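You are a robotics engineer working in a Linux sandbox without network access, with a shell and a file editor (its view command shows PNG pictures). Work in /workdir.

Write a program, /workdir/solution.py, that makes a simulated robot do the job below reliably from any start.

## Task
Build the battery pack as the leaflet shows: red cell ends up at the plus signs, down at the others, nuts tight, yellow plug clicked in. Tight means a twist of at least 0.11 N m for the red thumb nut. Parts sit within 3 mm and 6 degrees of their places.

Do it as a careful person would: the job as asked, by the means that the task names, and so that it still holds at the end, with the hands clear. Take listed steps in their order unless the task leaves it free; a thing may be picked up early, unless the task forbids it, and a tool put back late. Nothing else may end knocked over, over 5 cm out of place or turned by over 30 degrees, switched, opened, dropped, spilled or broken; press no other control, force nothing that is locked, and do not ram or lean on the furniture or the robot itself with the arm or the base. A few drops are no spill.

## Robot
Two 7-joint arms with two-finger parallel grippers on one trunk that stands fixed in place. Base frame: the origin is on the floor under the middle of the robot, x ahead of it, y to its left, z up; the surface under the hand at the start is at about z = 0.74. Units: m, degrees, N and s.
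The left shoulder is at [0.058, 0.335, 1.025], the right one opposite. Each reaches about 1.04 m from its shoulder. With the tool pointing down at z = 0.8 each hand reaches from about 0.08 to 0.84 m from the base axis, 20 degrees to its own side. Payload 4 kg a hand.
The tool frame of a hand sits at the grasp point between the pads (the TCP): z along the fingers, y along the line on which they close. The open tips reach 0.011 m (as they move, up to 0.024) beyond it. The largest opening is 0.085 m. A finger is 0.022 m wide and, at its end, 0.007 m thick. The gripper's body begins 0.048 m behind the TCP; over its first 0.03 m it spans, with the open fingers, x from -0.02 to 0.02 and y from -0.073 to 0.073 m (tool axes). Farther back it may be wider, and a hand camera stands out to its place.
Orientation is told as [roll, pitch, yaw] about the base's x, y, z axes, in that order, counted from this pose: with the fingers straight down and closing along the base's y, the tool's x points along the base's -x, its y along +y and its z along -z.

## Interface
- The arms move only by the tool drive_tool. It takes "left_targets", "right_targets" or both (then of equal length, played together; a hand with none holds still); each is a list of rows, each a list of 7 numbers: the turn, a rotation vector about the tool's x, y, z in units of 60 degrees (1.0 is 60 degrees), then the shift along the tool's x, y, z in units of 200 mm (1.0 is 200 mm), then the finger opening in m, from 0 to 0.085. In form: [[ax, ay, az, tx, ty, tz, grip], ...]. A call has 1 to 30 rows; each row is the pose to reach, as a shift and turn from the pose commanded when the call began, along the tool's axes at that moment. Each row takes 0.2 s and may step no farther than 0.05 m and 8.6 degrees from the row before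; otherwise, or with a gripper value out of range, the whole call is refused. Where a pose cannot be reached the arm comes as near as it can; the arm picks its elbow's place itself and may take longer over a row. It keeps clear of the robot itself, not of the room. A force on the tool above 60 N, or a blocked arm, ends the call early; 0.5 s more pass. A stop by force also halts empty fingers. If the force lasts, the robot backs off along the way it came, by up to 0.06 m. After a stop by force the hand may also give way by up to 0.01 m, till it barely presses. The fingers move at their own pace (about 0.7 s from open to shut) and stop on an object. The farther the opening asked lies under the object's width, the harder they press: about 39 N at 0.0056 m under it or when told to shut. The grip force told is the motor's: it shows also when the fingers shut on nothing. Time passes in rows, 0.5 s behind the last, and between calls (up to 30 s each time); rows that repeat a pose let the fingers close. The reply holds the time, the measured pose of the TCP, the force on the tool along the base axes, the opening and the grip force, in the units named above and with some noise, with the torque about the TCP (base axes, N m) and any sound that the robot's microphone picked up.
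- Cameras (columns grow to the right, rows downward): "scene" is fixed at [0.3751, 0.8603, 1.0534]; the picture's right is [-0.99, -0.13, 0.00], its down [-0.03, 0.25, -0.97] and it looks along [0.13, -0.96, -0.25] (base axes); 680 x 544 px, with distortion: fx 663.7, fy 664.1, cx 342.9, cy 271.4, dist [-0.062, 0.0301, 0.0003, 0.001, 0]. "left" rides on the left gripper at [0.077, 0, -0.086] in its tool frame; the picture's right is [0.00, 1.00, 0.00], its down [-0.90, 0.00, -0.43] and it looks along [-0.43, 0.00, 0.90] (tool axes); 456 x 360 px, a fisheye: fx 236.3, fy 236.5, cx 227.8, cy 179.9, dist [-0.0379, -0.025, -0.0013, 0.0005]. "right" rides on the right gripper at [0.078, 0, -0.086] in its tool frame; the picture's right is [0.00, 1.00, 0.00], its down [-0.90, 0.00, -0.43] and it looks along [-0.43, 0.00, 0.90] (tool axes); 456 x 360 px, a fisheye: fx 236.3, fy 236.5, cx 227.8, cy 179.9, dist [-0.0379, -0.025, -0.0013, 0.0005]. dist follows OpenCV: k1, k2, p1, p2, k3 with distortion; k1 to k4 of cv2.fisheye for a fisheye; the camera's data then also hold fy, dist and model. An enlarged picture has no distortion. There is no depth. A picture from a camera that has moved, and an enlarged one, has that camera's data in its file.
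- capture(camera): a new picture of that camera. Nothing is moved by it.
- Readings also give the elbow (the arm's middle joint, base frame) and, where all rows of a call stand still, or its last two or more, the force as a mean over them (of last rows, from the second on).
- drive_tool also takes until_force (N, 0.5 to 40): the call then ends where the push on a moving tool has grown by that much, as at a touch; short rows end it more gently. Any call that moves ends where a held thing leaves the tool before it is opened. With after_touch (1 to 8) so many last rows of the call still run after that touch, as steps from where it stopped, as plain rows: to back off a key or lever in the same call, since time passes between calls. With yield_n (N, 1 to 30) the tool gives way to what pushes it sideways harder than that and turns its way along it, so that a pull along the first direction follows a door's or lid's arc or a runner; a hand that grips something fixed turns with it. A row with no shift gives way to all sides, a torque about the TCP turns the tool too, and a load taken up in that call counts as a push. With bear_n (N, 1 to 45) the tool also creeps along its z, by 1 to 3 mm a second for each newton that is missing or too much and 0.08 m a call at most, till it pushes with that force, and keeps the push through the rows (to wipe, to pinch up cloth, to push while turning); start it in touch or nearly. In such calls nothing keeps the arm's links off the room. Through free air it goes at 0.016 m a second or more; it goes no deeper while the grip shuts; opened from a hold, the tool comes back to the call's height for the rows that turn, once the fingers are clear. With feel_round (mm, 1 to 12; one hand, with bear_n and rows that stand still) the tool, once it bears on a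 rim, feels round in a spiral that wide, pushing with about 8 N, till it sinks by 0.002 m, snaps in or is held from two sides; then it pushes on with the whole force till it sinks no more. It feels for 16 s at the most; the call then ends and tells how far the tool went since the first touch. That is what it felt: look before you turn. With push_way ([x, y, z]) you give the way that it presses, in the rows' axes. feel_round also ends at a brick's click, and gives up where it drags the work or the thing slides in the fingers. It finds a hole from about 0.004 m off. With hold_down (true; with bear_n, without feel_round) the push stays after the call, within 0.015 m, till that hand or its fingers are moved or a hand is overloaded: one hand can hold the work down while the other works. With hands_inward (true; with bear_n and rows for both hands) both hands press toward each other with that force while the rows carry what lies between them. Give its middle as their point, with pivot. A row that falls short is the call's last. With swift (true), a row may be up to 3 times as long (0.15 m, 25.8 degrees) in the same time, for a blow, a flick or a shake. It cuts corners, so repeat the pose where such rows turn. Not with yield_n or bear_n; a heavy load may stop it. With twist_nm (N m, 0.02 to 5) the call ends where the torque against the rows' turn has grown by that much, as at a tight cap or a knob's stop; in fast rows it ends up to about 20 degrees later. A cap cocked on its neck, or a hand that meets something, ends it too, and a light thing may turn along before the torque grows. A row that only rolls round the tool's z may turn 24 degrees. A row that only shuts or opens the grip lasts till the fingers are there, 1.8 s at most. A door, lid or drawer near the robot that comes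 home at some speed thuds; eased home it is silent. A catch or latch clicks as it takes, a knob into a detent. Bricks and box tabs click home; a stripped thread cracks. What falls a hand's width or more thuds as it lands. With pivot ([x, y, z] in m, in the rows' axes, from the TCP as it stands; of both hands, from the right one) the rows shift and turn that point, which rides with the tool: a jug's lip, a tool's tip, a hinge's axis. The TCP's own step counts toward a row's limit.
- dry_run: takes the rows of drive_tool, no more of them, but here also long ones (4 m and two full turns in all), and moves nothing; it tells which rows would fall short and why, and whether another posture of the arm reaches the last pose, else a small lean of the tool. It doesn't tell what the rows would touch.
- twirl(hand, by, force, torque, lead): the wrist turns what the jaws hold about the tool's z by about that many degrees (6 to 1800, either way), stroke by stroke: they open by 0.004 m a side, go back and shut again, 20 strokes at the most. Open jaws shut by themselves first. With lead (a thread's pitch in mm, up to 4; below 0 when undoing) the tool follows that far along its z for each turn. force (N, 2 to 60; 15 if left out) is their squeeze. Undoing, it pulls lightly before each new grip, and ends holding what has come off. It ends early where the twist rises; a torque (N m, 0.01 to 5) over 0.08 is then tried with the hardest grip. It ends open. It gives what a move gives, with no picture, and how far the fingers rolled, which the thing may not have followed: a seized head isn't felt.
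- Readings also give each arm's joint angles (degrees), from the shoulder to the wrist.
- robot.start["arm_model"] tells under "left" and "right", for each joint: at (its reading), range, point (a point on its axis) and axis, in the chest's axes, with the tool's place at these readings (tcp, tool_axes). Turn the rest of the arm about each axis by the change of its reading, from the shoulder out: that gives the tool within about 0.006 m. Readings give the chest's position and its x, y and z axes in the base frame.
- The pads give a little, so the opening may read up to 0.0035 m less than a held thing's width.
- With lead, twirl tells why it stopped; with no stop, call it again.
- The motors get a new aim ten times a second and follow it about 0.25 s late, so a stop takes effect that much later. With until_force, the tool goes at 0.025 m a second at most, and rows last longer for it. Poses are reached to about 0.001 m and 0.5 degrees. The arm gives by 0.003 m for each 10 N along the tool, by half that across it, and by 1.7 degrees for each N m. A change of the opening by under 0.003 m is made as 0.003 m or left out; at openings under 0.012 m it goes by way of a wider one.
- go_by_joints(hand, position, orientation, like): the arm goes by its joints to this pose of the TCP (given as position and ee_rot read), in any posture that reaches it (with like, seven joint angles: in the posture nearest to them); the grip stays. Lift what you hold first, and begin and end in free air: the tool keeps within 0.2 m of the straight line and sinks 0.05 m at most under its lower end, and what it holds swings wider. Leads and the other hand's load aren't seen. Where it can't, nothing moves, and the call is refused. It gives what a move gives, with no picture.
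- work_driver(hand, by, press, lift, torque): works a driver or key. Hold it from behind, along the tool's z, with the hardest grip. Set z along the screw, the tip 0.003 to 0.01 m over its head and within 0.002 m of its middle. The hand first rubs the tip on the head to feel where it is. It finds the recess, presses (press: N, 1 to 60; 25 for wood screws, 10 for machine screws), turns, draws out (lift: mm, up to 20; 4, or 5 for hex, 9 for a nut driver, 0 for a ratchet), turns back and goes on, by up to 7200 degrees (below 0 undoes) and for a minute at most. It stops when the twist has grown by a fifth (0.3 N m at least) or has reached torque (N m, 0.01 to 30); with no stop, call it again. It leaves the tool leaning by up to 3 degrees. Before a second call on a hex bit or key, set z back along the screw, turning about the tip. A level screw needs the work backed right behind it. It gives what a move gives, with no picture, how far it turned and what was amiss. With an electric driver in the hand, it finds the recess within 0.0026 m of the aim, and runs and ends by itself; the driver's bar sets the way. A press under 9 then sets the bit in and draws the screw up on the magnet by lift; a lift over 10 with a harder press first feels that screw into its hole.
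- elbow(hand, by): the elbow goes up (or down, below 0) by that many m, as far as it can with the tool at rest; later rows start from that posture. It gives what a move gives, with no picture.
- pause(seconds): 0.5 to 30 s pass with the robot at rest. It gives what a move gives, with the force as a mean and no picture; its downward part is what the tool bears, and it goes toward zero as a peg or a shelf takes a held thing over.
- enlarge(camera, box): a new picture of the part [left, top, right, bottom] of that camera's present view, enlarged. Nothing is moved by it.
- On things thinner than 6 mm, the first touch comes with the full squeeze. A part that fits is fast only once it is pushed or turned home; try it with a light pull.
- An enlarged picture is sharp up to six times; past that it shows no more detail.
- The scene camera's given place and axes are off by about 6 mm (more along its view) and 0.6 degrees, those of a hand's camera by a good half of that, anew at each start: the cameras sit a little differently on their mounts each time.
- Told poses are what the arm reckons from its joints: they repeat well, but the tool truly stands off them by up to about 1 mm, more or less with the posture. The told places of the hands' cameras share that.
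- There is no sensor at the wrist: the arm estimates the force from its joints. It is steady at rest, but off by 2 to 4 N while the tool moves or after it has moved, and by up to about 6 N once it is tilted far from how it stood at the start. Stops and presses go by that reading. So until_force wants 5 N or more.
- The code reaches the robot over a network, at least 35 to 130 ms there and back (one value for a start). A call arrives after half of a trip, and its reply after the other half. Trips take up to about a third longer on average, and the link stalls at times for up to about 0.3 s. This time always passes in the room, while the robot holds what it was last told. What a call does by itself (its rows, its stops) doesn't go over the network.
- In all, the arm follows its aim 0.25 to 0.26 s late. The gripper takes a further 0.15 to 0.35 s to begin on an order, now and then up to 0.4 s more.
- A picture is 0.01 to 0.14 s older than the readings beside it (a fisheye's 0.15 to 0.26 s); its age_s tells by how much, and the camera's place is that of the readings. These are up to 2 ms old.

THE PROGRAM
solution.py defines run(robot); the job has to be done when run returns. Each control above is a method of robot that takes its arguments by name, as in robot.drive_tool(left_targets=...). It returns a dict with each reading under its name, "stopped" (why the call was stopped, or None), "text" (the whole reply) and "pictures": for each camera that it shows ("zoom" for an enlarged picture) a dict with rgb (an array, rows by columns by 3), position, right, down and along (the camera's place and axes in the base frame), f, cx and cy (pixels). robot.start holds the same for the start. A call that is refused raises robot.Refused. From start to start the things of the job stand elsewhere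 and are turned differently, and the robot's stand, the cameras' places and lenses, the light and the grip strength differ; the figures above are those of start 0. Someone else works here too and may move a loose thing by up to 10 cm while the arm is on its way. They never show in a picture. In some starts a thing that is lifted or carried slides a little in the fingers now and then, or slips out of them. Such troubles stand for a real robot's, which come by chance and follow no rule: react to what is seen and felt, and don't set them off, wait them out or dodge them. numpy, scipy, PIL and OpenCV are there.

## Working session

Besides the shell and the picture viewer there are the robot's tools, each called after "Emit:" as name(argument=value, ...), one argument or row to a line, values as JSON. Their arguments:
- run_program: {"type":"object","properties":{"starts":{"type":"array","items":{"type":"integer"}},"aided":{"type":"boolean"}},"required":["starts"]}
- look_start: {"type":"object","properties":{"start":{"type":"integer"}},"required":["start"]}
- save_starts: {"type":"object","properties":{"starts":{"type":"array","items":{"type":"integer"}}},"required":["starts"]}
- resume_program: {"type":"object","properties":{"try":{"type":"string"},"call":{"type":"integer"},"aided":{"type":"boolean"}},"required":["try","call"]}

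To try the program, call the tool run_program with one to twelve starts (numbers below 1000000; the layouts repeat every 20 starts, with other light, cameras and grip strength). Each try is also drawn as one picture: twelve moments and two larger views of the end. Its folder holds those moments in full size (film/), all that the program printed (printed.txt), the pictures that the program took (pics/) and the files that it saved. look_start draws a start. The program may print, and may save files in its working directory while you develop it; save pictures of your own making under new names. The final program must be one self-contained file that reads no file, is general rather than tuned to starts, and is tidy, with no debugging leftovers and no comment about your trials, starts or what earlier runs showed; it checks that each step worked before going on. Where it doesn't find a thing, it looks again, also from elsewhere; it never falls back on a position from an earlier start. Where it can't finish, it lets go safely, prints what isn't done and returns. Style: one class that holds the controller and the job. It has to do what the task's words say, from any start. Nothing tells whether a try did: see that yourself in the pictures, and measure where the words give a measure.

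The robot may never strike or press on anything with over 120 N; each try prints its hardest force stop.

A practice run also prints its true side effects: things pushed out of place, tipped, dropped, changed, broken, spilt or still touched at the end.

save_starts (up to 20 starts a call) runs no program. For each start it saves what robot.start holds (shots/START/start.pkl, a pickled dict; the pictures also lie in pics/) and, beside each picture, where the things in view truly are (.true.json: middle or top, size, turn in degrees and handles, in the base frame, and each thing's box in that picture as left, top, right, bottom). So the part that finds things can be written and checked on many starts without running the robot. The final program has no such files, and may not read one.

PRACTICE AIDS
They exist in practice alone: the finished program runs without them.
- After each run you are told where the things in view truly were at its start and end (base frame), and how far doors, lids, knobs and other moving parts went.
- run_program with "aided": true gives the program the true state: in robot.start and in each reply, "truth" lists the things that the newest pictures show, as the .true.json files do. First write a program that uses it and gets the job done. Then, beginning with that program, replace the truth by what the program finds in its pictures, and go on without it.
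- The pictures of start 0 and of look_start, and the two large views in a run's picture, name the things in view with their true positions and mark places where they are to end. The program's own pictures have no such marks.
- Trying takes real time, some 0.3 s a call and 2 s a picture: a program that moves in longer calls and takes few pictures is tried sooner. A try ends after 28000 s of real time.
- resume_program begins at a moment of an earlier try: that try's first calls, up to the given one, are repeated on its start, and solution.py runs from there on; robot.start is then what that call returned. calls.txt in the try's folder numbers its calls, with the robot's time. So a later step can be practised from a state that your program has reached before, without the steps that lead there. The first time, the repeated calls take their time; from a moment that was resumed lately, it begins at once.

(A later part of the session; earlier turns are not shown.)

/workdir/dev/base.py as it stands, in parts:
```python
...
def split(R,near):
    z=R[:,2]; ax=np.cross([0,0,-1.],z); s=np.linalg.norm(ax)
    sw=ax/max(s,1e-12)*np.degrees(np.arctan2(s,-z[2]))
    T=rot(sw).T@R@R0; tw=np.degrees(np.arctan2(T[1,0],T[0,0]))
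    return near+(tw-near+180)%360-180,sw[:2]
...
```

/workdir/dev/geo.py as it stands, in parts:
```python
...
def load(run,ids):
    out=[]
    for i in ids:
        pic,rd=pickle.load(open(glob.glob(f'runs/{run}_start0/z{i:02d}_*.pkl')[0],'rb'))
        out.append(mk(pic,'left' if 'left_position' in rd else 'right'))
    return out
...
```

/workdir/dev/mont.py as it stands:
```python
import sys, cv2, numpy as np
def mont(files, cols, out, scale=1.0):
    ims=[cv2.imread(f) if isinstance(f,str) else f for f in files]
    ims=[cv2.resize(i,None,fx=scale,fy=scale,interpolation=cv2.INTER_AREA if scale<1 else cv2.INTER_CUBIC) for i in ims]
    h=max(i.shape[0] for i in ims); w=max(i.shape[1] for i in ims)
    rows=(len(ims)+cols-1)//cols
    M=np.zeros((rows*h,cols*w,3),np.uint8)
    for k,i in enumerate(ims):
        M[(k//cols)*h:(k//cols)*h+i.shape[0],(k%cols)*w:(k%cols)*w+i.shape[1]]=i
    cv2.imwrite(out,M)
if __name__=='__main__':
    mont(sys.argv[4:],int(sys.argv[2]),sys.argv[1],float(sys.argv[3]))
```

```bash
cd /workdir && cat dev/base.py && cat solution.py && cat dev/t3.py && cat dev/geo.py
```

```text
import numpy as np, cv2, json, pickle
from scipy.spatial.transform import Rotation as Rot
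R0=np.diag([-1.,1.,-1.])
def rpy2R(rpy): return Rot.from_euler('xyz',rpy,degrees=True).as_matrix()@R0
def R2rpy(R): return Rot.from_matrix(R@R0).as_euler('xyz',degrees=True)
def rot(v): return Rot.from_rotvec(v,degrees=True).as_matrix()
def ori(tw,sw=(0,0)): return rot([sw[0],sw[1],0])@rot([0,0,tw])@R0
def split(R,near):
    z=R[:,2]; ax=np.cross([0,0,-1.],z); s=np.linalg.norm(ax)
    sw=ax/max(s,1e-12)*np.degrees(np.arctan2(s,-z[2]))
    T=rot(sw).T@R@R0; tw=np.degrees(np.arctan2(T[1,0],T[0,0]))
    return near+(tw-near+180)%360-180,sw[:2]
class B:
    def __init__(s,robot):
        s.r=robot; s.last=robot.start; s.n=0
        s.g={h:0.085 for h in('left','right')}; s.tw={'left':0,'right':0}
    def pose(s,h): return np.array(s.last[h+'_position']),rpy2R(s.last[h+'_ee_rot'])
    def send(s,h,W,g,p0,R0_,**kw):
        while W:
            w,W=W[:30],W[30:]
            rows=[list(np.degrees(Rot.from_matrix(R0_.T@b).as_rotvec())/60)+list(R0_.T@(a-p0)/0.2)+[g] for a,b in w]
            s.last=rep=s.r.drive_tool(**{h+'_targets':rows},**kw); p0,R0_=w[-1]; s.g[h]=g
            odd=[l for l in rep['text'].split('\n') if not l.startswith(('left_','right_','chest','t:')) and 'allow a turn' not in l]
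            if odd or rep['stopped']: print('   !',rep['stopped'],odd)
            if rep['stopped']: break
        return rep
    def move(s,h,p=None,tw=None,sw=None,g=None,step=0.04,ang=8.0,hold=0,**kw):
        p0,R=s.pose(h); t0,s0=split(R,s.tw[h])
        p=p0 if p is None else np.array(p,float); tw=t0 if tw is None else tw; sw=s0 if sw is None else np.array(sw,float); g=s.g[h] if g is None else g
        n=int(max(1,np.ceil(np.linalg.norm(p-p0)/step),np.ceil((abs(tw-t0)+np.linalg.norm(sw-s0))/ang)))
        W=[(p0+(p-p0)*k/n,ori(t0+(tw-t0)*k/n,s0+(sw-s0)*k/n)) for k in range(1,n+1)]
        s.tw[h]=tw
        return s.send(h,W+[W[-1]]*hold,g,p0,R,**kw)
    def shift(s,h,d,g=None,step=0.02,hold=0,**kw):
        p0,R=s.pose(h); d=np.array(d,float); n=int(max(1,np.ceil(np.linalg.norm(d)/step)))
        W=[(p0+d*k/n,R) for k in range(1,n+1)]
        return s.send(h,W+[W[-1]]*hold,s.g[h] if g is None else g,p0,R,**kw)
    def say(s,h,tag=''):
        r=s.last; print(tag,'t',r['t'],r[h+'_position'],r[h+'_ee_rot'],'F',r[h+'_contact_force'],'o',r[h+'_opening'],r[h+'_grip_force'],'j',r[h+'_joint angles'])
    def px(s,h,P):
        p,R=s.pose(h); c=p+R@np.array([0.076,0,-0.0865])
        al=R@np.array([-0.4296,0,0.903]); ri=R[:,1]; M=np.array([ri,np.cross(al,ri),al])
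        v=M@(np.array(P)-c); r=np.hypot(v[0],v[1]); th=np.arctan2(r,v[2])
        td=th*(1-0.0379*th**2-0.025*th**4)
        return np.array([227.8+236.3*td*v[0]/max(r,1e-9),179.9+236.5*td*v[1]/max(r,1e-9)])
    def zoom(s,h,P,half=38,tag=''):
        u,v=s.px(h,P); u=np.clip(u,half,456-half); v=np.clip(v,half,360-half)
        rep=s.r.enlarge(camera=h,box=[int(u-half),int(v-half),int(u+half),int(v+half)])
        pickle.dump((rep['pictures']['zoom'],{k:v for k,v in s.last.items() if k.startswith(h)}),open('z%02d_%s_%s.pkl'%(s.n,h,tag),'wb')); s.n+=1
        return rep
import numpy as np, cv2, json, pickle
from scipy.spatial.transform import Rotation as Rot
R0=np.diag([-1.,1.,-1.])
def rpy2R(rpy): return Rot.from_euler('xyz',rpy,degrees=True).as_matrix()@R0
def R2rpy(R): return Rot.from_matrix(R@R0).as_euler('xyz',degrees=True)
def rot(v): return Rot.from_rotvec(v,degrees=True).as_matrix()
def ori(tw,sw=(0,0)): return rot([sw[0],sw[1],0])@rot([0,0,tw])@R0
def split(R,near):
    z=R[:,2]; ax=np.cross([0,0,-1.],z); s=np.linalg.norm(ax)
    sw=ax/max(s,1e-12)*np.degrees(np.arctan2(s,-z[2]))
    T=rot(sw).T@R@R0; tw=np.degrees(np.arctan2(T[1,0],T[0,0]))
    return near+(tw-near+180)%360-180,sw[:2]
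class B:
    def __init__(s,robot):
        s.r=robot; s.last=robot.start; s.n=0
        s.g={h:0.085 for h in('left','right')}; s.tw={'left':0,'right':0}
    def pose(s,h): return np.array(s.last[h+'_position']),rpy2R(s.last[h+'_ee_rot'])
    def send(s,h,W,g,p0,R0_,**kw):
        while W:
            w,W=W[:30],W[30:]
            rows=[list(np.degrees(Rot.from_matrix(R0_.T@b).as_rotvec())/60)+list(R0_.T@(a-p0)/0.2)+[g] for a,b in w]
            s.last=rep=s.r.drive_tool(**{h+'_targets':rows},**kw); p0,R0_=w[-1]; s.g[h]=g
            odd=[l for l in rep['text'].split('\n') if not l.startswith(('left_','right_','chest','t:')) and 'allow a turn' not in l]
            if odd or rep['stopped']: print('   !',rep['stopped'],odd)
            if rep['stopped']: break
        return rep
    def move(s,h,p=None,tw=None,sw=None,g=None,step=0.04,ang=8.0,hold=0,**kw):
        p0,R=s.pose(h); t0,s0=split(R,s.tw[h])
        p=p0 if p is None else np.array(p,float); tw=t0 if tw is None else tw; sw=s0 if sw is None else np.array(sw,float); g=s.g[h] if g is None else g
        n=int(max(1,np.ceil(np.linalg.norm(p-p0)/step),np.ceil((abs(tw-t0)+np.linalg.norm(sw-s0))/ang)))
        W=[(p0+(p-p0)*k/n,ori(t0+(tw-t0)*k/n,s0+(sw-s0)*k/n)) for k in range(1,n+1)]
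        s.tw[h]=tw
        return s.send(h,W+[W[-1]]*hold,g,p0,R,**kw)
    def shift(s,h,d,g=None,step=0.02,hold=0,**kw):
        p0,R=s.pose(h); d=np.array(d,float); n=int(max(1,np.ceil(np.linalg.norm(d)/step)))
        W=[(p0+d*k/n,R) for k in range(1,n+1)]
        return s.send(h,W+[W[-1]]*hold,s.g[h] if g is None else g,p0,R,**kw)
    def say(s,h,tag=''):
        r=s.last; print(tag,'t',r['t'],r[h+'_position'],r[h+'_ee_rot'],'F',r[h+'_contact_force'],'o',r[h+'_opening'],r[h+'_grip_force'],'j',r[h+'_joint angles'])
    def px(s,h,P):
        p,R=s.pose(h); c=p+R@np.array([0.076,0,-0.0865])
        al=R@np.array([-0.4296,0,0.903]); ri=R[:,1]; M=np.array([ri,np.cross(al,ri),al])
        v=M@(np.array(P)-c); r=np.hypot(v[0],v[1]); th=np.arctan2(r,v[2])
        td=th*(1-0.0379*th**2-0.025*th**4)
        return np.array([227.8+236.3*td*v[0]/max(r,1e-9),179.9+236.5*td*v[1]/max(r,1e-9)])
    def zoom(s,h,P,half=38,tag=''):
        u,v=s.px(h,P); u=np.clip(u,half,456-half); v=np.clip(v,half,360-half)
        rep=s.r.enlarge(camera=h,box=[int(u-half),int(v-half),int(u+half),int(v+half)])
        pickle.dump((rep['pictures']['zoom'],{k:v for k,v in s.last.items() if k.startswith(h)}),open('z%02d_%s_%s.pkl'%(s.n,h,tag),'wb')); s.n+=1
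        return rep
def run(robot):
    b=B(robot)
    H=np.array([0.6023,-0.023,0.751])
    b.move('left',[0.45,0.3,1.0])
    for h,sg in (('right',-1),('left',1)):
        for tw,z,sw in ((90,0.87,(0,0)),(90,0.97,(0,0)),(0,0.87,(0,0)),(45,0.87,(0,0)),(135,0.87,(0,0)),(180,0.87,(0,0)),(270,0.87,(0,0)),(270,0.90,(-sg*25,0)),(180,0.90,(0,-25)),(90,0.90,(0,-20))):
            R=ori(sg*tw,sw)
            p=np.array([H[0],H[1],z])-R[:,0]*0.045*[1,1,0]
            if sw!=(0,0): p=H-R[:,2]*0.15-R[:,0]*0.045
            b.move(h,p,sg*tw,sw,hold=4); b.say(h); b.zoom(h,H,75 if z<0.95 else 55,'cal')
        b.move(h,[0.48,sg*0.3,0.98],sg*90,(0,0))
    for g in (0.0,0.012,0.022,0.036,0.05,0.085):
        b.move('right',[0.52,-0.17,0.775],-90,(0,0),g=g,hold=5); b.say('right','above')
        b.shift('right',[0,0,-0.03],step=0.002,until_force=6); b.say('right','touch')
        b.last=robot.pause(seconds=0.5); b.say('right','rest')
        b.shift('right',[0,0,0.02])
    b.move('right',[0.5,-0.25,0.95],-90,(45,0),g=0.04); b.say('right')
    a=np.array([np.cos(np.radians(-8)),np.sin(np.radians(-8)),0]); C=np.array([0.476,0.162,0.759])
    G=C-a*0.0145; G[2]=0.7535+0.024
    b.move('left',G+[0,0,0.05],-8,(0,0),g=0.033,hold=2); b.say('left')
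    b.move('left',G,step=0.015,hold=1); b.say('left')
    b.shift('left',[0,0,0],g=0.0); b.say('left','grip')
    b.shift('left',[0,0,0.08],hold=2); b.say('left'); b.zoom('left',C+[0,0,0.08],55,'held')
    X=np.array([0.48,0.0,0.90]); RL=ori(270,(-45,0)); RR=ori(-90,(45,0))
    b.move('left',X-RL@[-0.0145,0,0.0185],270,(-45,0),hold=2); b.say('left','present')
    T=X-RR[:,2]*(0.0035+0.024)
    b.move('right',T-RR[:,2]*0.05,hold=3); b.say('right'); b.zoom('right',X,55,'offer'); robot.capture(camera='right')
    b.move('right',T,step=0.01,hold=2); b.say('right'); b.zoom('right',X,55,'around'); robot.enlarge(camera='scene',box=[200,130,460,390])
    b.shift('right',[0,0,0],g=0.0); b.say('right','grip'); b.say('left')
    b.shift('left',[0,0,0],g=0.04); b.say('right','let go'); b.say('left')
    b.shift('left',-RL[:,2]*0.06); b.last=robot.pause(seconds=0.5); b.zoom('right',X,55,'held')
    b.move('left',[0.48,0.25,0.95],180,(0,0))
    u=np.array([np.cos(np.radians(-94.9)),np.sin(np.radians(-94.9)),0])
    P=H-u*2.5*0.0255
    b.move('right',[P[0],P[1],0.89],-94.9,(0,0))
    b.move('right',[P[0],P[1],0.77+0.025+0.024],hold=2); b.move('right',[P[0],P[1],0.77+0.025+0.024],hold=3); b.say('right'); b.zoom('right',P+[0,0,0.03],55,'over')
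    b.shift('right',[0,0,-0.025],step=0.002,until_force=8); b.say('right','down')
    b.last=robot.pause(seconds=0.5); b.say('right')
    b.shift('right',[0,0,0],g=0.033); b.shift('right',[0,0,0.06],hold=2); b.zoom('right',P+[0,0,0.03],55,'done')
import cv2,glob,sys,pickle,numpy as np
sys.path.insert(0,'dev')
from base import *
from scipy.optimize import least_squares
np.set_printoptions(precision=3,suppress=True,linewidth=200)
H=np.array([0.6023,-0.023,0.75]); u=np.array([np.cos(np.radians(-95)),np.sin(np.radians(-95)),0])
def get(x):
    pic,rd=pickle.load(open(x,'rb')); out=[]
    im=pic['rgb'].astype(float); s=(im[...,0]-im[...,2])
    m=((im[...,0]>1.3*im[...,1])&(im[...,1]>1.3*im[...,2])&(s>25)).astype('uint8')
    n,lab,st,ce=cv2.connectedComponentsWithStats(m)
    M=np.array([pic['right'],pic['down'],pic['along']]).T
    for k in range(1,n):
        x0,y0,w,h,a=st[k]
        if a<60 or x0<3 or y0<3 or x0+w>453 or y0+h>453: continue
        mm=cv2.dilate((lab==k).astype('uint8'),np.ones((7,7)))>0
        lev=np.median(s[lab==k]); W=np.clip((s/lev-0.15)/0.7,0,1)*mm
        yy,xx=np.nonzero(mm); c=np.array([(W[yy,xx]*xx).sum(),(W[yy,xx]*yy).sum()])/W.sum()
        d=M@np.array([(c[0]-pic['cx'])/pic['f'],(c[1]-pic['cy'])/pic['f'],1]); t=(0.75-pic['position'][2])/d[2]
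        P=pic['position']+t*d
        dia=2000*np.sqrt(W.sum()/pic['f']**2*t**3/(pic['position'][2]-0.75)/np.pi)
        ang=np.degrees(np.arctan(np.hypot(*d[:2])/-d[2]))
        if 9<dia<10.6 and abs(np.cross(u,P-H)[2])<0.01 and ang<28: out.append((pic,c,P,dia,ang))
    return out
cal={}
for h in('right','left'):
    obs=[(i,)+o for i,x in enumerate(sorted(glob.glob(f'runs/005_start0/z*{h}_cal.pkl'))) for o in get(x)]
    def res(x):
        out=[]
        for i,pic,c,P,d,ang in obs:
            k=round((P-H)@u/0.0255+2.5)
            Q=np.array([x[6],x[7],x[8]])+np.array([np.cos(x[9]),np.sin(x[9]),0])*(k-2.5)*x[10]
            M=np.array([pic['right'],pic['down'],pic['along']]).T
            C=pic['position']+M@x[:3]; M=M@Rot.from_rotvec(x[3:6]).as_matrix()
            v=M.T@(Q-C)
            out+=list((v[:2]/v[2]-np.array([c[0]-pic['cx'],c[1]-pic['cy']])/pic['f'])*v[2]*1000)
        return np.array(out+list(x[:3]/0.003*0.1)+list(x[3:6]/0.006*0.1))
    r=least_squares(res,[0,0,0,0,0,0,0.602,-0.022,0.75,np.radians(-95),0.0254],x_scale=0.001)
    print(h,r.x[:3]*1000,np.degrees(r.x[3:6]),r.x[6:9]*1000,np.degrees(r.x[9]),r.x[10]*1000)
    I=np.array([o[0] for o in obs]); F=r.fun[:-6].reshape(-1,2)
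    for i in np.unique(I): print('  ',i,(I==i).sum(),F[I==i].mean(0),F[I==i].std(0),np.array([[o[4],o[5]] for o in obs if o[0]==i]).round(1).T.tolist())
    print(np.sqrt(np.diag(np.linalg.inv(r.jac.T@r.jac)))*0.1*1000)
    cal[h]=r.x
pickle.dump(cal,open('dev/cal0.pkl','wb'))
import sys,glob,pickle,json
sys.path.insert(0,'dev')
from vis0 import *
from mont import mont
np.set_printoptions(precision=2,suppress=True,linewidth=200)
cal=pickle.load(open('dev/cal0.pkl','rb'))
def mk(pic,h):
    v=dict(pic); x=cal[h]
    v['pose']=pose(pic['position'],np.array([pic['right'],pic['down'],pic['along']]).T)@pose(x[:3],Rotation.from_rotvec(x[3:6]).as_matrix())
    v['smooth']=cv2.GaussianBlur(pic['rgb'].astype('float32'),(0,0),0.7); return v
def load(run,ids):
    out=[]
    for i in ids:
        pic,rd=pickle.load(open(glob.glob(f'runs/{run}_start0/z{i:02d}_*.pkl')[0],'rb'))
        out.append(mk(pic,'left' if 'left_position' in rd else 'right'))
    return out
def loadpng(run,ids,h):
    out=[]
    for i in ids:
        pic={k:(np.array(v) if isinstance(v,list) else v) for k,v in json.load(open(f'runs/{run}_start0/pics/{i:03d}_zoom.json')).items()}
        pic['rgb']=cv2.imread(f'runs/{run}_start0/pics/{i:03d}_zoom.png')[:,:,::-1]; out.append(mk(pic,h))
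    return out
def geofit(views,model,par,T0,fixed=(),reaches=(25,12,6,4,3),sig=0.5):
    names=[k for k in par if k not in fixed]; x=np.r_[0,0,0,[par[k] for k in names],np.zeros(2*len(views))]; x0=x.copy()
    def un(x): return T0@pose([x[0]*MM,x[1]*MM,0],turn([0,0,x[2]])),model(**{**par,**dict(zip(names,x[3:]))}),x[3+len(names):].reshape(-1,2)
    def sh(v,d): return {**v,'pose':v['pose']@pose([d[0]*MM,d[1]*MM,0])}
    for it,reach in enumerate(reaches):
        T,pcs,D=un(x); E=[]
        for vi,v in enumerate(views):
            v=sh(v,D[vi])
            for P,N,c in outline(v,pcs,T):
                pi=int(np.argmin([ (np.linalg.norm(cl[None]-P[:,None],axis=2).min(1).mean() if cc==c else 9) for cl,cc,_ in pcs]))
                e,ok=find_edges(v,project(v,apply(T,P)),N,c,reach)
                if ok.any(): E.append((vi,pi,e[ok],N[ok]))
        def res(x):
            T,pcs,D=un(x); r=[]
            for vi,pi,e,N in E:
                uv=project(sh(views[vi],D[vi]),apply(T,pcs[pi][0])); r.append((N@uv.T).max(1)-(N*e).sum(1))
            return np.r_[np.concatenate(r),D.ravel()/sig*3,(x-x0)[3:3+len(names)]*(10 if it<2 else 0.3)]
        s=least_squares(res,x,loss='cauchy',f_scale=max(0.6,reach/6),diff_step=None,max_nfev=25); x=s.x
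    T,pcs,D=un(x); print({k:round(float(v),2) for k,v in zip(names,x[3:])},'at',T[:3,3]*1000,'yaw',np.degrees(np.arctan2(T[1,0],T[0,0])).round(2),'medres',np.median(abs(s.fun)).round(2),'shift',abs(D).max().round(2))
    ims=[]
    for vi,v in enumerate(views):
        im=(255*(v['rgb'][:,:,::-1]/255.)**0.7).astype('uint8').copy(); v=sh(v,D[vi])
        for P,N,c in outline(v,pcs,T):
            for q in project(v,apply(T,P)): cv2.circle(im,tuple(np.round(q).astype(int)),1,(255,255,0),-1)
        ims.append(im)
    return ims
def at(x,y,z,yaw): return pose([x,y,z],turn([0,0,yaw]))
UP=np.array([0,0,1.]); X=np.array([1.,0,0])
if __name__=='__main__':
    ims=[]
    ims+=geofit(load('004',[41,42,43]),lambda r,h,b:[(np.vstack([ring(0,0,r),ring(0,h,r)]),'red',None),(ring(0,h,b),'dark',UP)],dict(r=7.8,h=13,b=2.5),at(.599,.343,.74,0))[1:2]
    ims+=geofit(load('004',[38,39,40]),lambda r,d,h,a,w,t:[(np.vstack([ring(s*d,z,r) for s in(-1,1) for z in(h-1.5,h)]),'orange',None)]+[(np.vstack([ring(s*d,z,r) for z in(0,h)]),'orange',None) for s in (-1,1)]+[(np.vstack([rounded(-a,a,w,z,0.8) for z in(h,t)]),'orange',None)],dict(r=10.5,d=13,h=6,a=14,w=5,t=15),at(.73,-.351,.74,39))
    ims+=geofit(load('004',[44,45,46,47]),lambda r,a,b,m,z,d1,d2,e1,e2:[(np.vstack([hoop(-a,r-.5),hoop(-a+.5,r),hoop(m,r)])+[0,0,z*MM],'green',None),(np.vstack([hoop(m,r),hoop(a-.5,r),hoop(a,r-.5)])+[0,0,z*MM],'red',None),(hoop(a+e1,d1)+[0,0,z*MM],'bare',X),(hoop(-a-e2,d2)+[0,0,z*MM],'bare',-X)],dict(r=11.4,a=21.2,b=0,m=11.5,z=19,d1=5,d2=9.8,e1=0.5,e2=0),at(.493,.286,.74,-8),fixed=('b','e2'))[1::2]
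    ims+=geofit(loadpng('003',[16,19,23,26],'left'),lambda n,nw,nt,b,bw,bt:[(np.vstack([rounded(-n,0,nw,6+z,0.3) for z in(-nt,nt)]),'yellow',None),(np.vstack([rounded(e,b-e,bw-e,6+s*(bt-0.8+e),0.8) for s in(-1,1) for e in(0,0.8)]),'yellow',None)],dict(n=13.5,nw=8,nt=4,b=20,bw=10,bt=6),at(.564-.006*.8,.188-.006*.6,.74,53)@pose(axes=turn([0,0,0])))[:2]
    ims+=geofit(load('004',range(20,29)),lambda s,r,R,h,l,w:[(ring(x,h,r),'dark',UP) for x in(-s,s)]+[(ring(26*(k-2.5),h,R),'dark',UP) for k in range(6)]+[(rounded(-l,l,w,h,4),None,UP)],dict(s=91,r=2.6,R=11,h=14,l=101,w=18),at(.446,-.28,.74,-78),reaches=(12,8,6,4,3))[2:4]
    ims+=geofit(load('004',range(29,38)),lambda s,r,h,l,w,a,b:[(ring(x,h,r),'dark',UP) for x in(-s,s)]+[(np.vstack([rounded(-l,l,w,z,4) for z in(h,h-3)]),'blue',None),(rounded(-a,a,b,h,0.1),'bare',UP)],dict(s=91,r=2.6,h=14,l=101,w=18,a=55,b=10),at(.576,-.319,.74,-99),reaches=(25,12,6,4,3))[2::6]
    mont(ims,4,'dev/m.png',0.85)
```

View /workdir/start0/pics/000_scene.png

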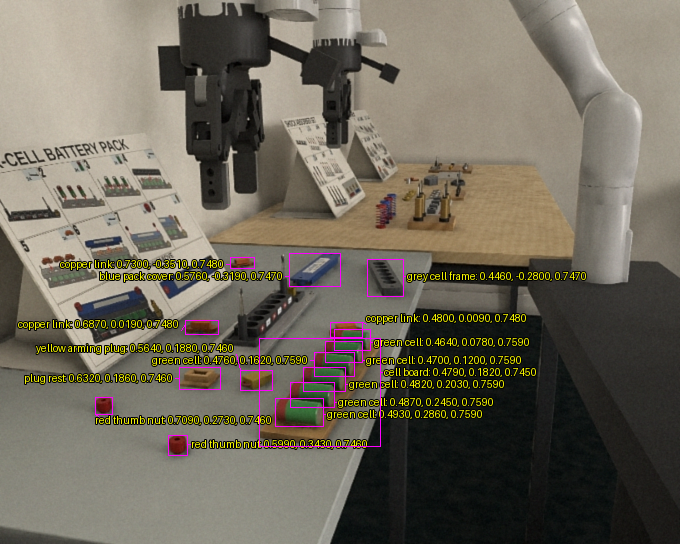

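```bash
cd /workdir && ls runs/002_start0/pics runs/003_start0/pics | head -100; ls shots/0 shots/0/pics; cat shots/0/pics/*right*.true.json | head -c 2500; python3 - <<'E'
import pickle
s=pickle.load(open('shots/0/start.pkl','rb'))
print(s.keys()); print({k:(v if k!='rgb' else v.shape) for k,v in s['pictures']['right'].items()})
print(s['text'])
E
```

```text
runs/002_start0/pics:
000_left.json
000_left.png
000_right.json
000_right.png
000_scene.json
000_scene.png
003_left.json
003_left.png
004_zoom.json
004_zoom.png
005_zoom.json
005_zoom.png
006_zoom.json
006_zoom.png
007_zoom.json
007_zoom.png
008_zoom.json
008_zoom.png
010_zoom.json
010_zoom.png

runs/003_start0/pics:
000_left.json
000_left.png
000_right.json
000_right.png
000_scene.json
000_scene.png
003_left.json
003_left.png
004_zoom.json
004_zoom.png
005_zoom.json
005_zoom.png
006_zoom.json
006_zoom.png
008_zoom.json
008_zoom.png
009_zoom.json
009_zoom.png
010_zoom.json
010_zoom.png
011_zoom.json
011_zoom.png
012_zoom.json
012_zoom.png
016_zoom.json
016_zoom.png
017_zoom.json
017_zoom.png
019_zoom.json
019_zoom.png
020_zoom.json
020_zoom.png
023_zoom.json
023_zoom.png
024_zoom.json
024_zoom.png
026_zoom.json
026_zoom.png
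027_zoom.json
027_zoom.png
shots/0:
pics
start.pkl

shots/0/pics:
000_left.json
000_left.png
000_left.true.json
000_right.json
000_right.png
000_right.true.json
000_scene.json
000_scene.png
000_scene.true.json
{"time_s": 0.0, "things": [{"name": "green cell", "centre": [0.493, 0.286, 0.759], "size": [0.023, 0.022, 0.043], "yaw": -98.0, "tilt": 90, "foot_top_z": [0.748, 0.77], "box": [431, 126, 446, 150]}, {"name": "green cell", "centre": [0.487, 0.245, 0.759], "size": [0.023, 0.022, 0.043], "yaw": -98.0, "tilt": 90, "foot_top_z": [0.748, 0.77], "box": [422, 120, 439, 145]}, {"name": "green cell", "centre": [0.482, 0.203, 0.759], "size": [0.023, 0.022, 0.043], "yaw": -98.0, "tilt": 90, "foot_top_z": [0.748, 0.77], "box": [411, 114, 430, 141]}, {"name": "green cell", "centre": [0.476, 0.162, 0.759], "size": [0.023, 0.022, 0.043], "yaw": -98.0, "tilt": 90, "foot_top_z": [0.748, 0.77], "box": [399, 108, 419, 136]}, {"name": "green cell", "centre": [0.47, 0.12, 0.759], "size": [0.023, 0.022, 0.043], "yaw": -98.0, "tilt": 90, "foot_top_z": [0.748, 0.77], "box": [385, 101, 407, 130]}, {"name": "green cell", "centre": [0.464, 0.078, 0.759], "size": [0.023, 0.022, 0.043], "yaw": -98.0, "tilt": 90, "foot_top_z": [0.748, 0.77], "box": [368, 93, 392, 125]}, {"name": "grey cell frame", "centre": [0.446, -0.28, 0.747], "size": [0.202, 0.036, 0.014], "yaw": -78.0, "tilt": 0, "foot_top_z": [0.74, 0.754], "box": [96, 56, 227, 116]}, {"name": "copper link", "centre": [0.687, 0.019, 0.748], "size": [0.047, 0.021, 0.015], "yaw": 4.0, "tilt": 0, "foot_top_z": [0.74, 0.755], "box": [323, 208, 335, 221]}, {"name": "copper link", "centre": [0.73, -0.351, 0.748], "size": [0.047, 0.021, 0.015], "yaw": 39.0, "tilt": 0, "foot_top_z": [0.74, 0.755]}, {"name": "copper link", "centre": [0.48, 0.009, 0.748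], "size": [0.047, 0.021, 0.015], "yaw": 22.0, "tilt": 0, "foot_top_z": [0.74, 0.755], "box": [333, 96, 352, 126]}, {"name": "blue pack cover", "centre": [0.576, -0.319, 0.747], "size": [0.202, 0.036, 0.014], "yaw": -99.0, "tilt": 0, "foot_top_z": [0.74, 0.754], "box": [88, 145, 202, 185]}, {"name": "red thumb nut", "centre": [0.599, 0.343, 0.746], "size": [0.016, 0.015, 0.013], "yaw": 83.0, "tilt": 0, "foot_top_z": [0.74, 0.753], "box": [434, 176, 440, 184]}, {"name": "red thumb nut", "centre": [0.709, 0.273, 0.746], "size": [0.016, 0.015, 0.013], "yaw": 20.0, "tilt": 0, "foot_top_z": [0.74, 0.753], "box": [406, 215, 413, 225]}, {"name": "yellow arming plug", "centre": [0.564, 0.188, 0.746], "size": [0.012, 0.02, 0.04], "yaw": -127.0, "tilt": 90, "foot_top_z": [0.74, 0.752], "box": [399, 154, 412, 172]}, {"name": "cell board", "centre": [0.479, 0.182, 0.745], "size": [0.264, 0.064, 0.01], "ydict_keys(['stopped', 'text', 't', 'left_position', 'left_ee_rot', 'left_contact_force', 'left_torque', 'left_opening', 'left_grip_force', 'left_joint angles', 'left_elbow', 'right_position', 'right_ee_rot', 'right_contact_force', 'right_torque', 'right_opening', 'right_grip_force', 'right_joint angles', 'right_elbow', 'chest position', 'chest axes', 'pictures', 'arm_model'])
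{'position': array([ 0.4376, -0.1761,  1.0835]), 'right': array([1.6e-03, 1.0e+00, 7.0e-04]), 'down': array([ 0.9029, -0.0017,  0.4299]), 'along': array([ 4.299e-01, -1.000e-04, -9.029e-01]), 'f': 236.3, 'cx': 227.8, 'cy': 179.9, 'fy': 236.5, 'dist': array([-0.0379, -0.025 , -0.0013,  0.0005]), 'model': 'fisheye', 'age_s': 0.231, 'rgb': (360, 456, 3)}
t: 0.0
left_position: [0.5417, 0.3164, 0.9859]
left_ee_rot: [0.0, 0.0, 0.0]
left_contact_force: [0.0, 0.0, 0.0]
left_torque: [0.0, 0.0, 0.0]
left_opening: 0.0853
left_grip_force: 0.1
left_joint angles: [-21.3, 31.1, -37.2, 82.7, 19.1, 72.6, 162.4]
left_elbow: [0.257, 0.4139, 1.3871]
right_position: [0.5141, -0.1763, 0.9975]
right_ee_rot: [0.0, 0.0, -0.1]
right_contact_force: [0.0, 0.0, 0.0]
right_torque: [0.0, 0.0, 0.0]
right_opening: 0.0853
right_grip_force: 0.0
right_joint angles: [-9.6, 33.1, -47.8, 81.5, 24.7, 76.1, 140.5]
right_elbow: [0.2811, -0.375, 1.3801]
chest position: [0.0, -0.0, 1.0248]
chest axes: [[1.0, -0.0003, 0.0], [0.0003, 1.0, 0.0], [0.0, 0.0, 1.0]]
```

```bash
cd /workdir && python3 - <<'E'
import json,glob
for s in range(20):
    th={}
    for f in sorted(glob.glob(f'shots/{s}/pics/*.true.json')):
        d=json.load(open(f))
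        d=d if isinstance(d,list) else d.get('things',d)
        for t in d:
            p=t.get('middle') or t.get('top')
            th[(t['name'],round(p[0],3),round(p[1],3))]=t
    out=[]
    for (n,x,y),t in sorted(th.items()):
        if n=='green cell': continue
        out.append('%s(%.2f,%.2f,%s)'%(n.split()[-1],x,y,t.get('turn', t.get('turn_deg'))))
    print(s,' '.join(out))
E
```

```text
Traceback (most recent call last):
  File "<stdin>", line 9, in <module>
TypeError: 'NoneType' object is not subscriptable
```

```bash
cd /workdir && cat > dev/truth.py <<'E'
import json,glob
def things(s):
    th={}
    for f in sorted(glob.glob(f'shots/{s%20}/pics/*.true.json')):
        for t in json.load(open(f))['things']:
            p=t['centre']; th[(t['name'],p[0],p[1])]=t
    return [t for k,t in sorted(th.items())]
if __name__=='__main__':
    import numpy as np
    for s in range(20):
        T=things(s); H=[t for t in T if t['name']=='cell holder']
        out=[]
        for t in T:
            if t['name']=='green cell': continue
            out.append('%s(%.2f,%.2f,%d)'%(t['name'].split()[-1],t['centre'][0],t['centre'][1],t['yaw']))
        print(s,' '.join(out))
E
python3 dev/truth.py; python3 dev/mont.py dev/m.png 3 1 runs/002_start0/pics/00[4-8]_zoom.png runs/002_start0/pics/010_zoom.png
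```

```text
0 cover(0.58,-0.32,-99) board(0.48,0.18,-98) link(0.48,0.01,22) link(0.69,0.02,4) link(0.73,-0.35,39) frame(0.45,-0.28,-78) rest(0.63,0.19,-95) nut(0.60,0.34,83) nut(0.71,0.27,20) plug(0.56,0.19,-127)
1 cover(0.47,-0.27,166) link(0.50,-0.41,79) link(0.54,-0.17,136) link(0.58,-0.39,-96) frame(0.31,-0.19,-106) leaflet(0.69,-0.02,-95) rest(0.50,0.21,-95) nut(0.48,0.28,-147) nut(0.51,0.36,-36) plug(0.46,0.17,-8)
2 cover(0.51,-0.33,-100) board(0.41,0.22,-94) link(0.39,-0.05,85) link(0.61,-0.16,112) link(0.62,-0.36,132) frame(0.44,-0.09,-88) rest(0.56,0.18,-91) nut(0.50,0.28,167) nut(0.66,0.21,-58) plug(0.51,0.19,79)
3 cover(0.42,-0.47,98) board(0.42,0.16,-88) link(0.39,-0.23,-27) link(0.48,-0.30,16) link(0.52,-0.42,-140) frame(0.31,-0.42,-94) rest(0.53,0.12,-94) nut(0.50,0.20,170) nut(0.59,0.24,-117) plug(0.62,0.18,163)
4 cover(0.40,-0.31,-86) holder(0.45,-0.03,-96) link(0.34,-0.07,-124) link(0.49,-0.26,-21) link(0.56,0.13,165) frame(0.31,-0.23,-86) rest(0.48,0.19,-96) nut(0.49,0.28,-123) nut(0.53,0.44,-20) plug(0.44,0.24,72)
5 cover(0.56,-0.28,-76) board(0.44,0.24,-89) link(0.46,-0.02,-110) link(0.52,-0.43,37) link(0.68,-0.36,13) frame(0.46,-0.28,-77) rest(0.58,0.22,-88) nut(0.51,0.22,130) nut(0.66,0.27,114) plug(0.74,0.19,-38)
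6 cover(0.58,-0.32,114) board(0.42,0.30,-75) holder(0.58,0.05,-84) link(0.67,-0.06,-74) link(0.69,-0.26,100) link(0.80,-0.20,37) frame(0.50,-0.11,119) nut(0.54,0.50,23) nut(0.63,0.27,-8) plug(0.62,0.32,-36)
7 cover(0.65,-0.27,-110) board(0.44,0.26,-98) holder(0.58,-0.02,-84) link(0.46,-0.09,-112) link(0.55,-0.29,-4) link(0.65,0.07,-37) frame(0.46,-0.32,97) nut(0.59,0.31,143) nut(0.62,0.40,54) plug(0.61,0.16,-41)
8 cover(0.42,-0.43,-130) holder(0.54,-0.09,-94) link(0.43,-0.27,4) link(0.61,-0.40,53) link(0.63,-0.08,22) frame(0.42,-0.11,-105) leaflet(0.77,-0.13,-93) nut(0.54,0.20,-68) nut(0.67,0.28,16) plug(0.52,0.14,114)
9 cover(0.66,-0.30,-102) board(0.61,0.21,-94) holder(0.71,-0.05,-97) link(0.55,-0.18,67) link(0.74,-0.33,-139) link(0.75,-0.23,-133) frame(0.53,-0.32,-97) nut(0.71,0.24,119) nut(0.82,0.34,122) plug(0.80,0.14,-37)
10 cover(0.53,-0.27,-85) board(0.38,0.24,-80) holder(0.54,0.01,-85) link(0.39,-0.02,-112) link(0.61,-0.35,2) frame(0.43,-0.19,-81) rest(0.53,0.23,-85) nut(0.44,0.42,-93) nut(0.49,0.33,-156) plug(0.47,0.25,23)
11 cover(0.49,-0.30,-77) board(0.36,0.21,-81) link(0.55,-0.17,61) link(0.58,-0.01,-47) link(0.65,-0.34,147) frame(0.39,-0.20,-85) rest(0.49,0.28,-86) nut(0.44,0.27,-3) nut(0.57,0.27,-175) plug(0.44,0.22,173)
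12 cover(0.83,-0.46,-159) board(0.54,0.19,-85) link(0.71,-0.33,73) link(0.75,0.03,29) link(0.78,-0.27,142) frame(0.60,-0.30,100) rest(0.67,0.18,-85) nut(0.61,0.26,-63) nut(0.69,0.26,65) plug(0.74,0.14,137)
13 cover(0.43,-0.34,-88) holder(0.49,-0.07,-92) link(0.35,-0.42,-104) link(0.60,-0.37,-4) link(0.68,-0.40,121) frame(0.37,-0.24,-92) leaflet(0.72,-0.06,-92) nut(0.49,0.25,38) nut(0.55,0.21,-61) plug(0.58,0.12,-59)
14 cover(0.68,-0.34,69) board(0.56,0.15,-92) holder(0.64,-0.09,-96) link(0.49,-0.06,24) link(0.53,-0.25,61) link(0.73,-0.18,51) frame(0.46,-0.30,-92) nut(0.75,0.27,71) nut(0.76,0.18,61) plug(0.74,0.10,-60)
15 cover(0.46,-0.39,-99) holder(0.50,-0.06,-93) link(0.40,-0.23,-38) link(0.57,-0.13,-111) link(0.62,-0.41,6) frame(0.36,-0.09,-67) leaflet(0.73,-0.06,-93) nut(0.53,0.28,171) nut(0.57,0.22,-120) plug(0.58,0.12,95)
16 cover(0.66,-0.39,-139) board(0.42,0.15,-97) link(0.45,-0.14,-34) link(0.52,-0.28,102) link(0.63,-0.04,142) frame(0.40,-0.28,-79) rest(0.56,0.15,-92) nut(0.64,0.17,85) nut(0.66,0.38,143) plug(0.65,0.09,-131)
17 cover(0.69,-0.42,179) holder(0.58,-0.10,-92) link(0.42,-0.18,85) link(0.42,-0.28,95) link(0.46,-0.12,-180) frame(0.52,-0.45,93) leaflet(0.78,-0.15,-90) nut(0.64,0.25,116) nut(0.71,0.34,104) plug(0.59,0.09,89)
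18 cover(0.49,-0.28,86) holder(0.52,-0.03,-96) link(0.39,-0.07,-14) link(0.64,-0.41,45) link(0.65,-0.28,92) frame(0.38,-0.21,-78) rest(0.55,0.19,-96) nut(0.55,0.43,17) nut(0.70,0.23,9) plug(0.62,0.17,-137)
19 cover(0.58,-0.24,-90) board(0.44,0.21,-88) link(0.64,-0.24,-71) link(0.67,-0.39,-112) link(0.68,-0.08,-45) frame(0.47,-0.27,-79) rest(0.56,0.23,-83) nut(0.52,0.36,-17) nut(0.53,0.43,172) plug(0.65,0.18,31)
```

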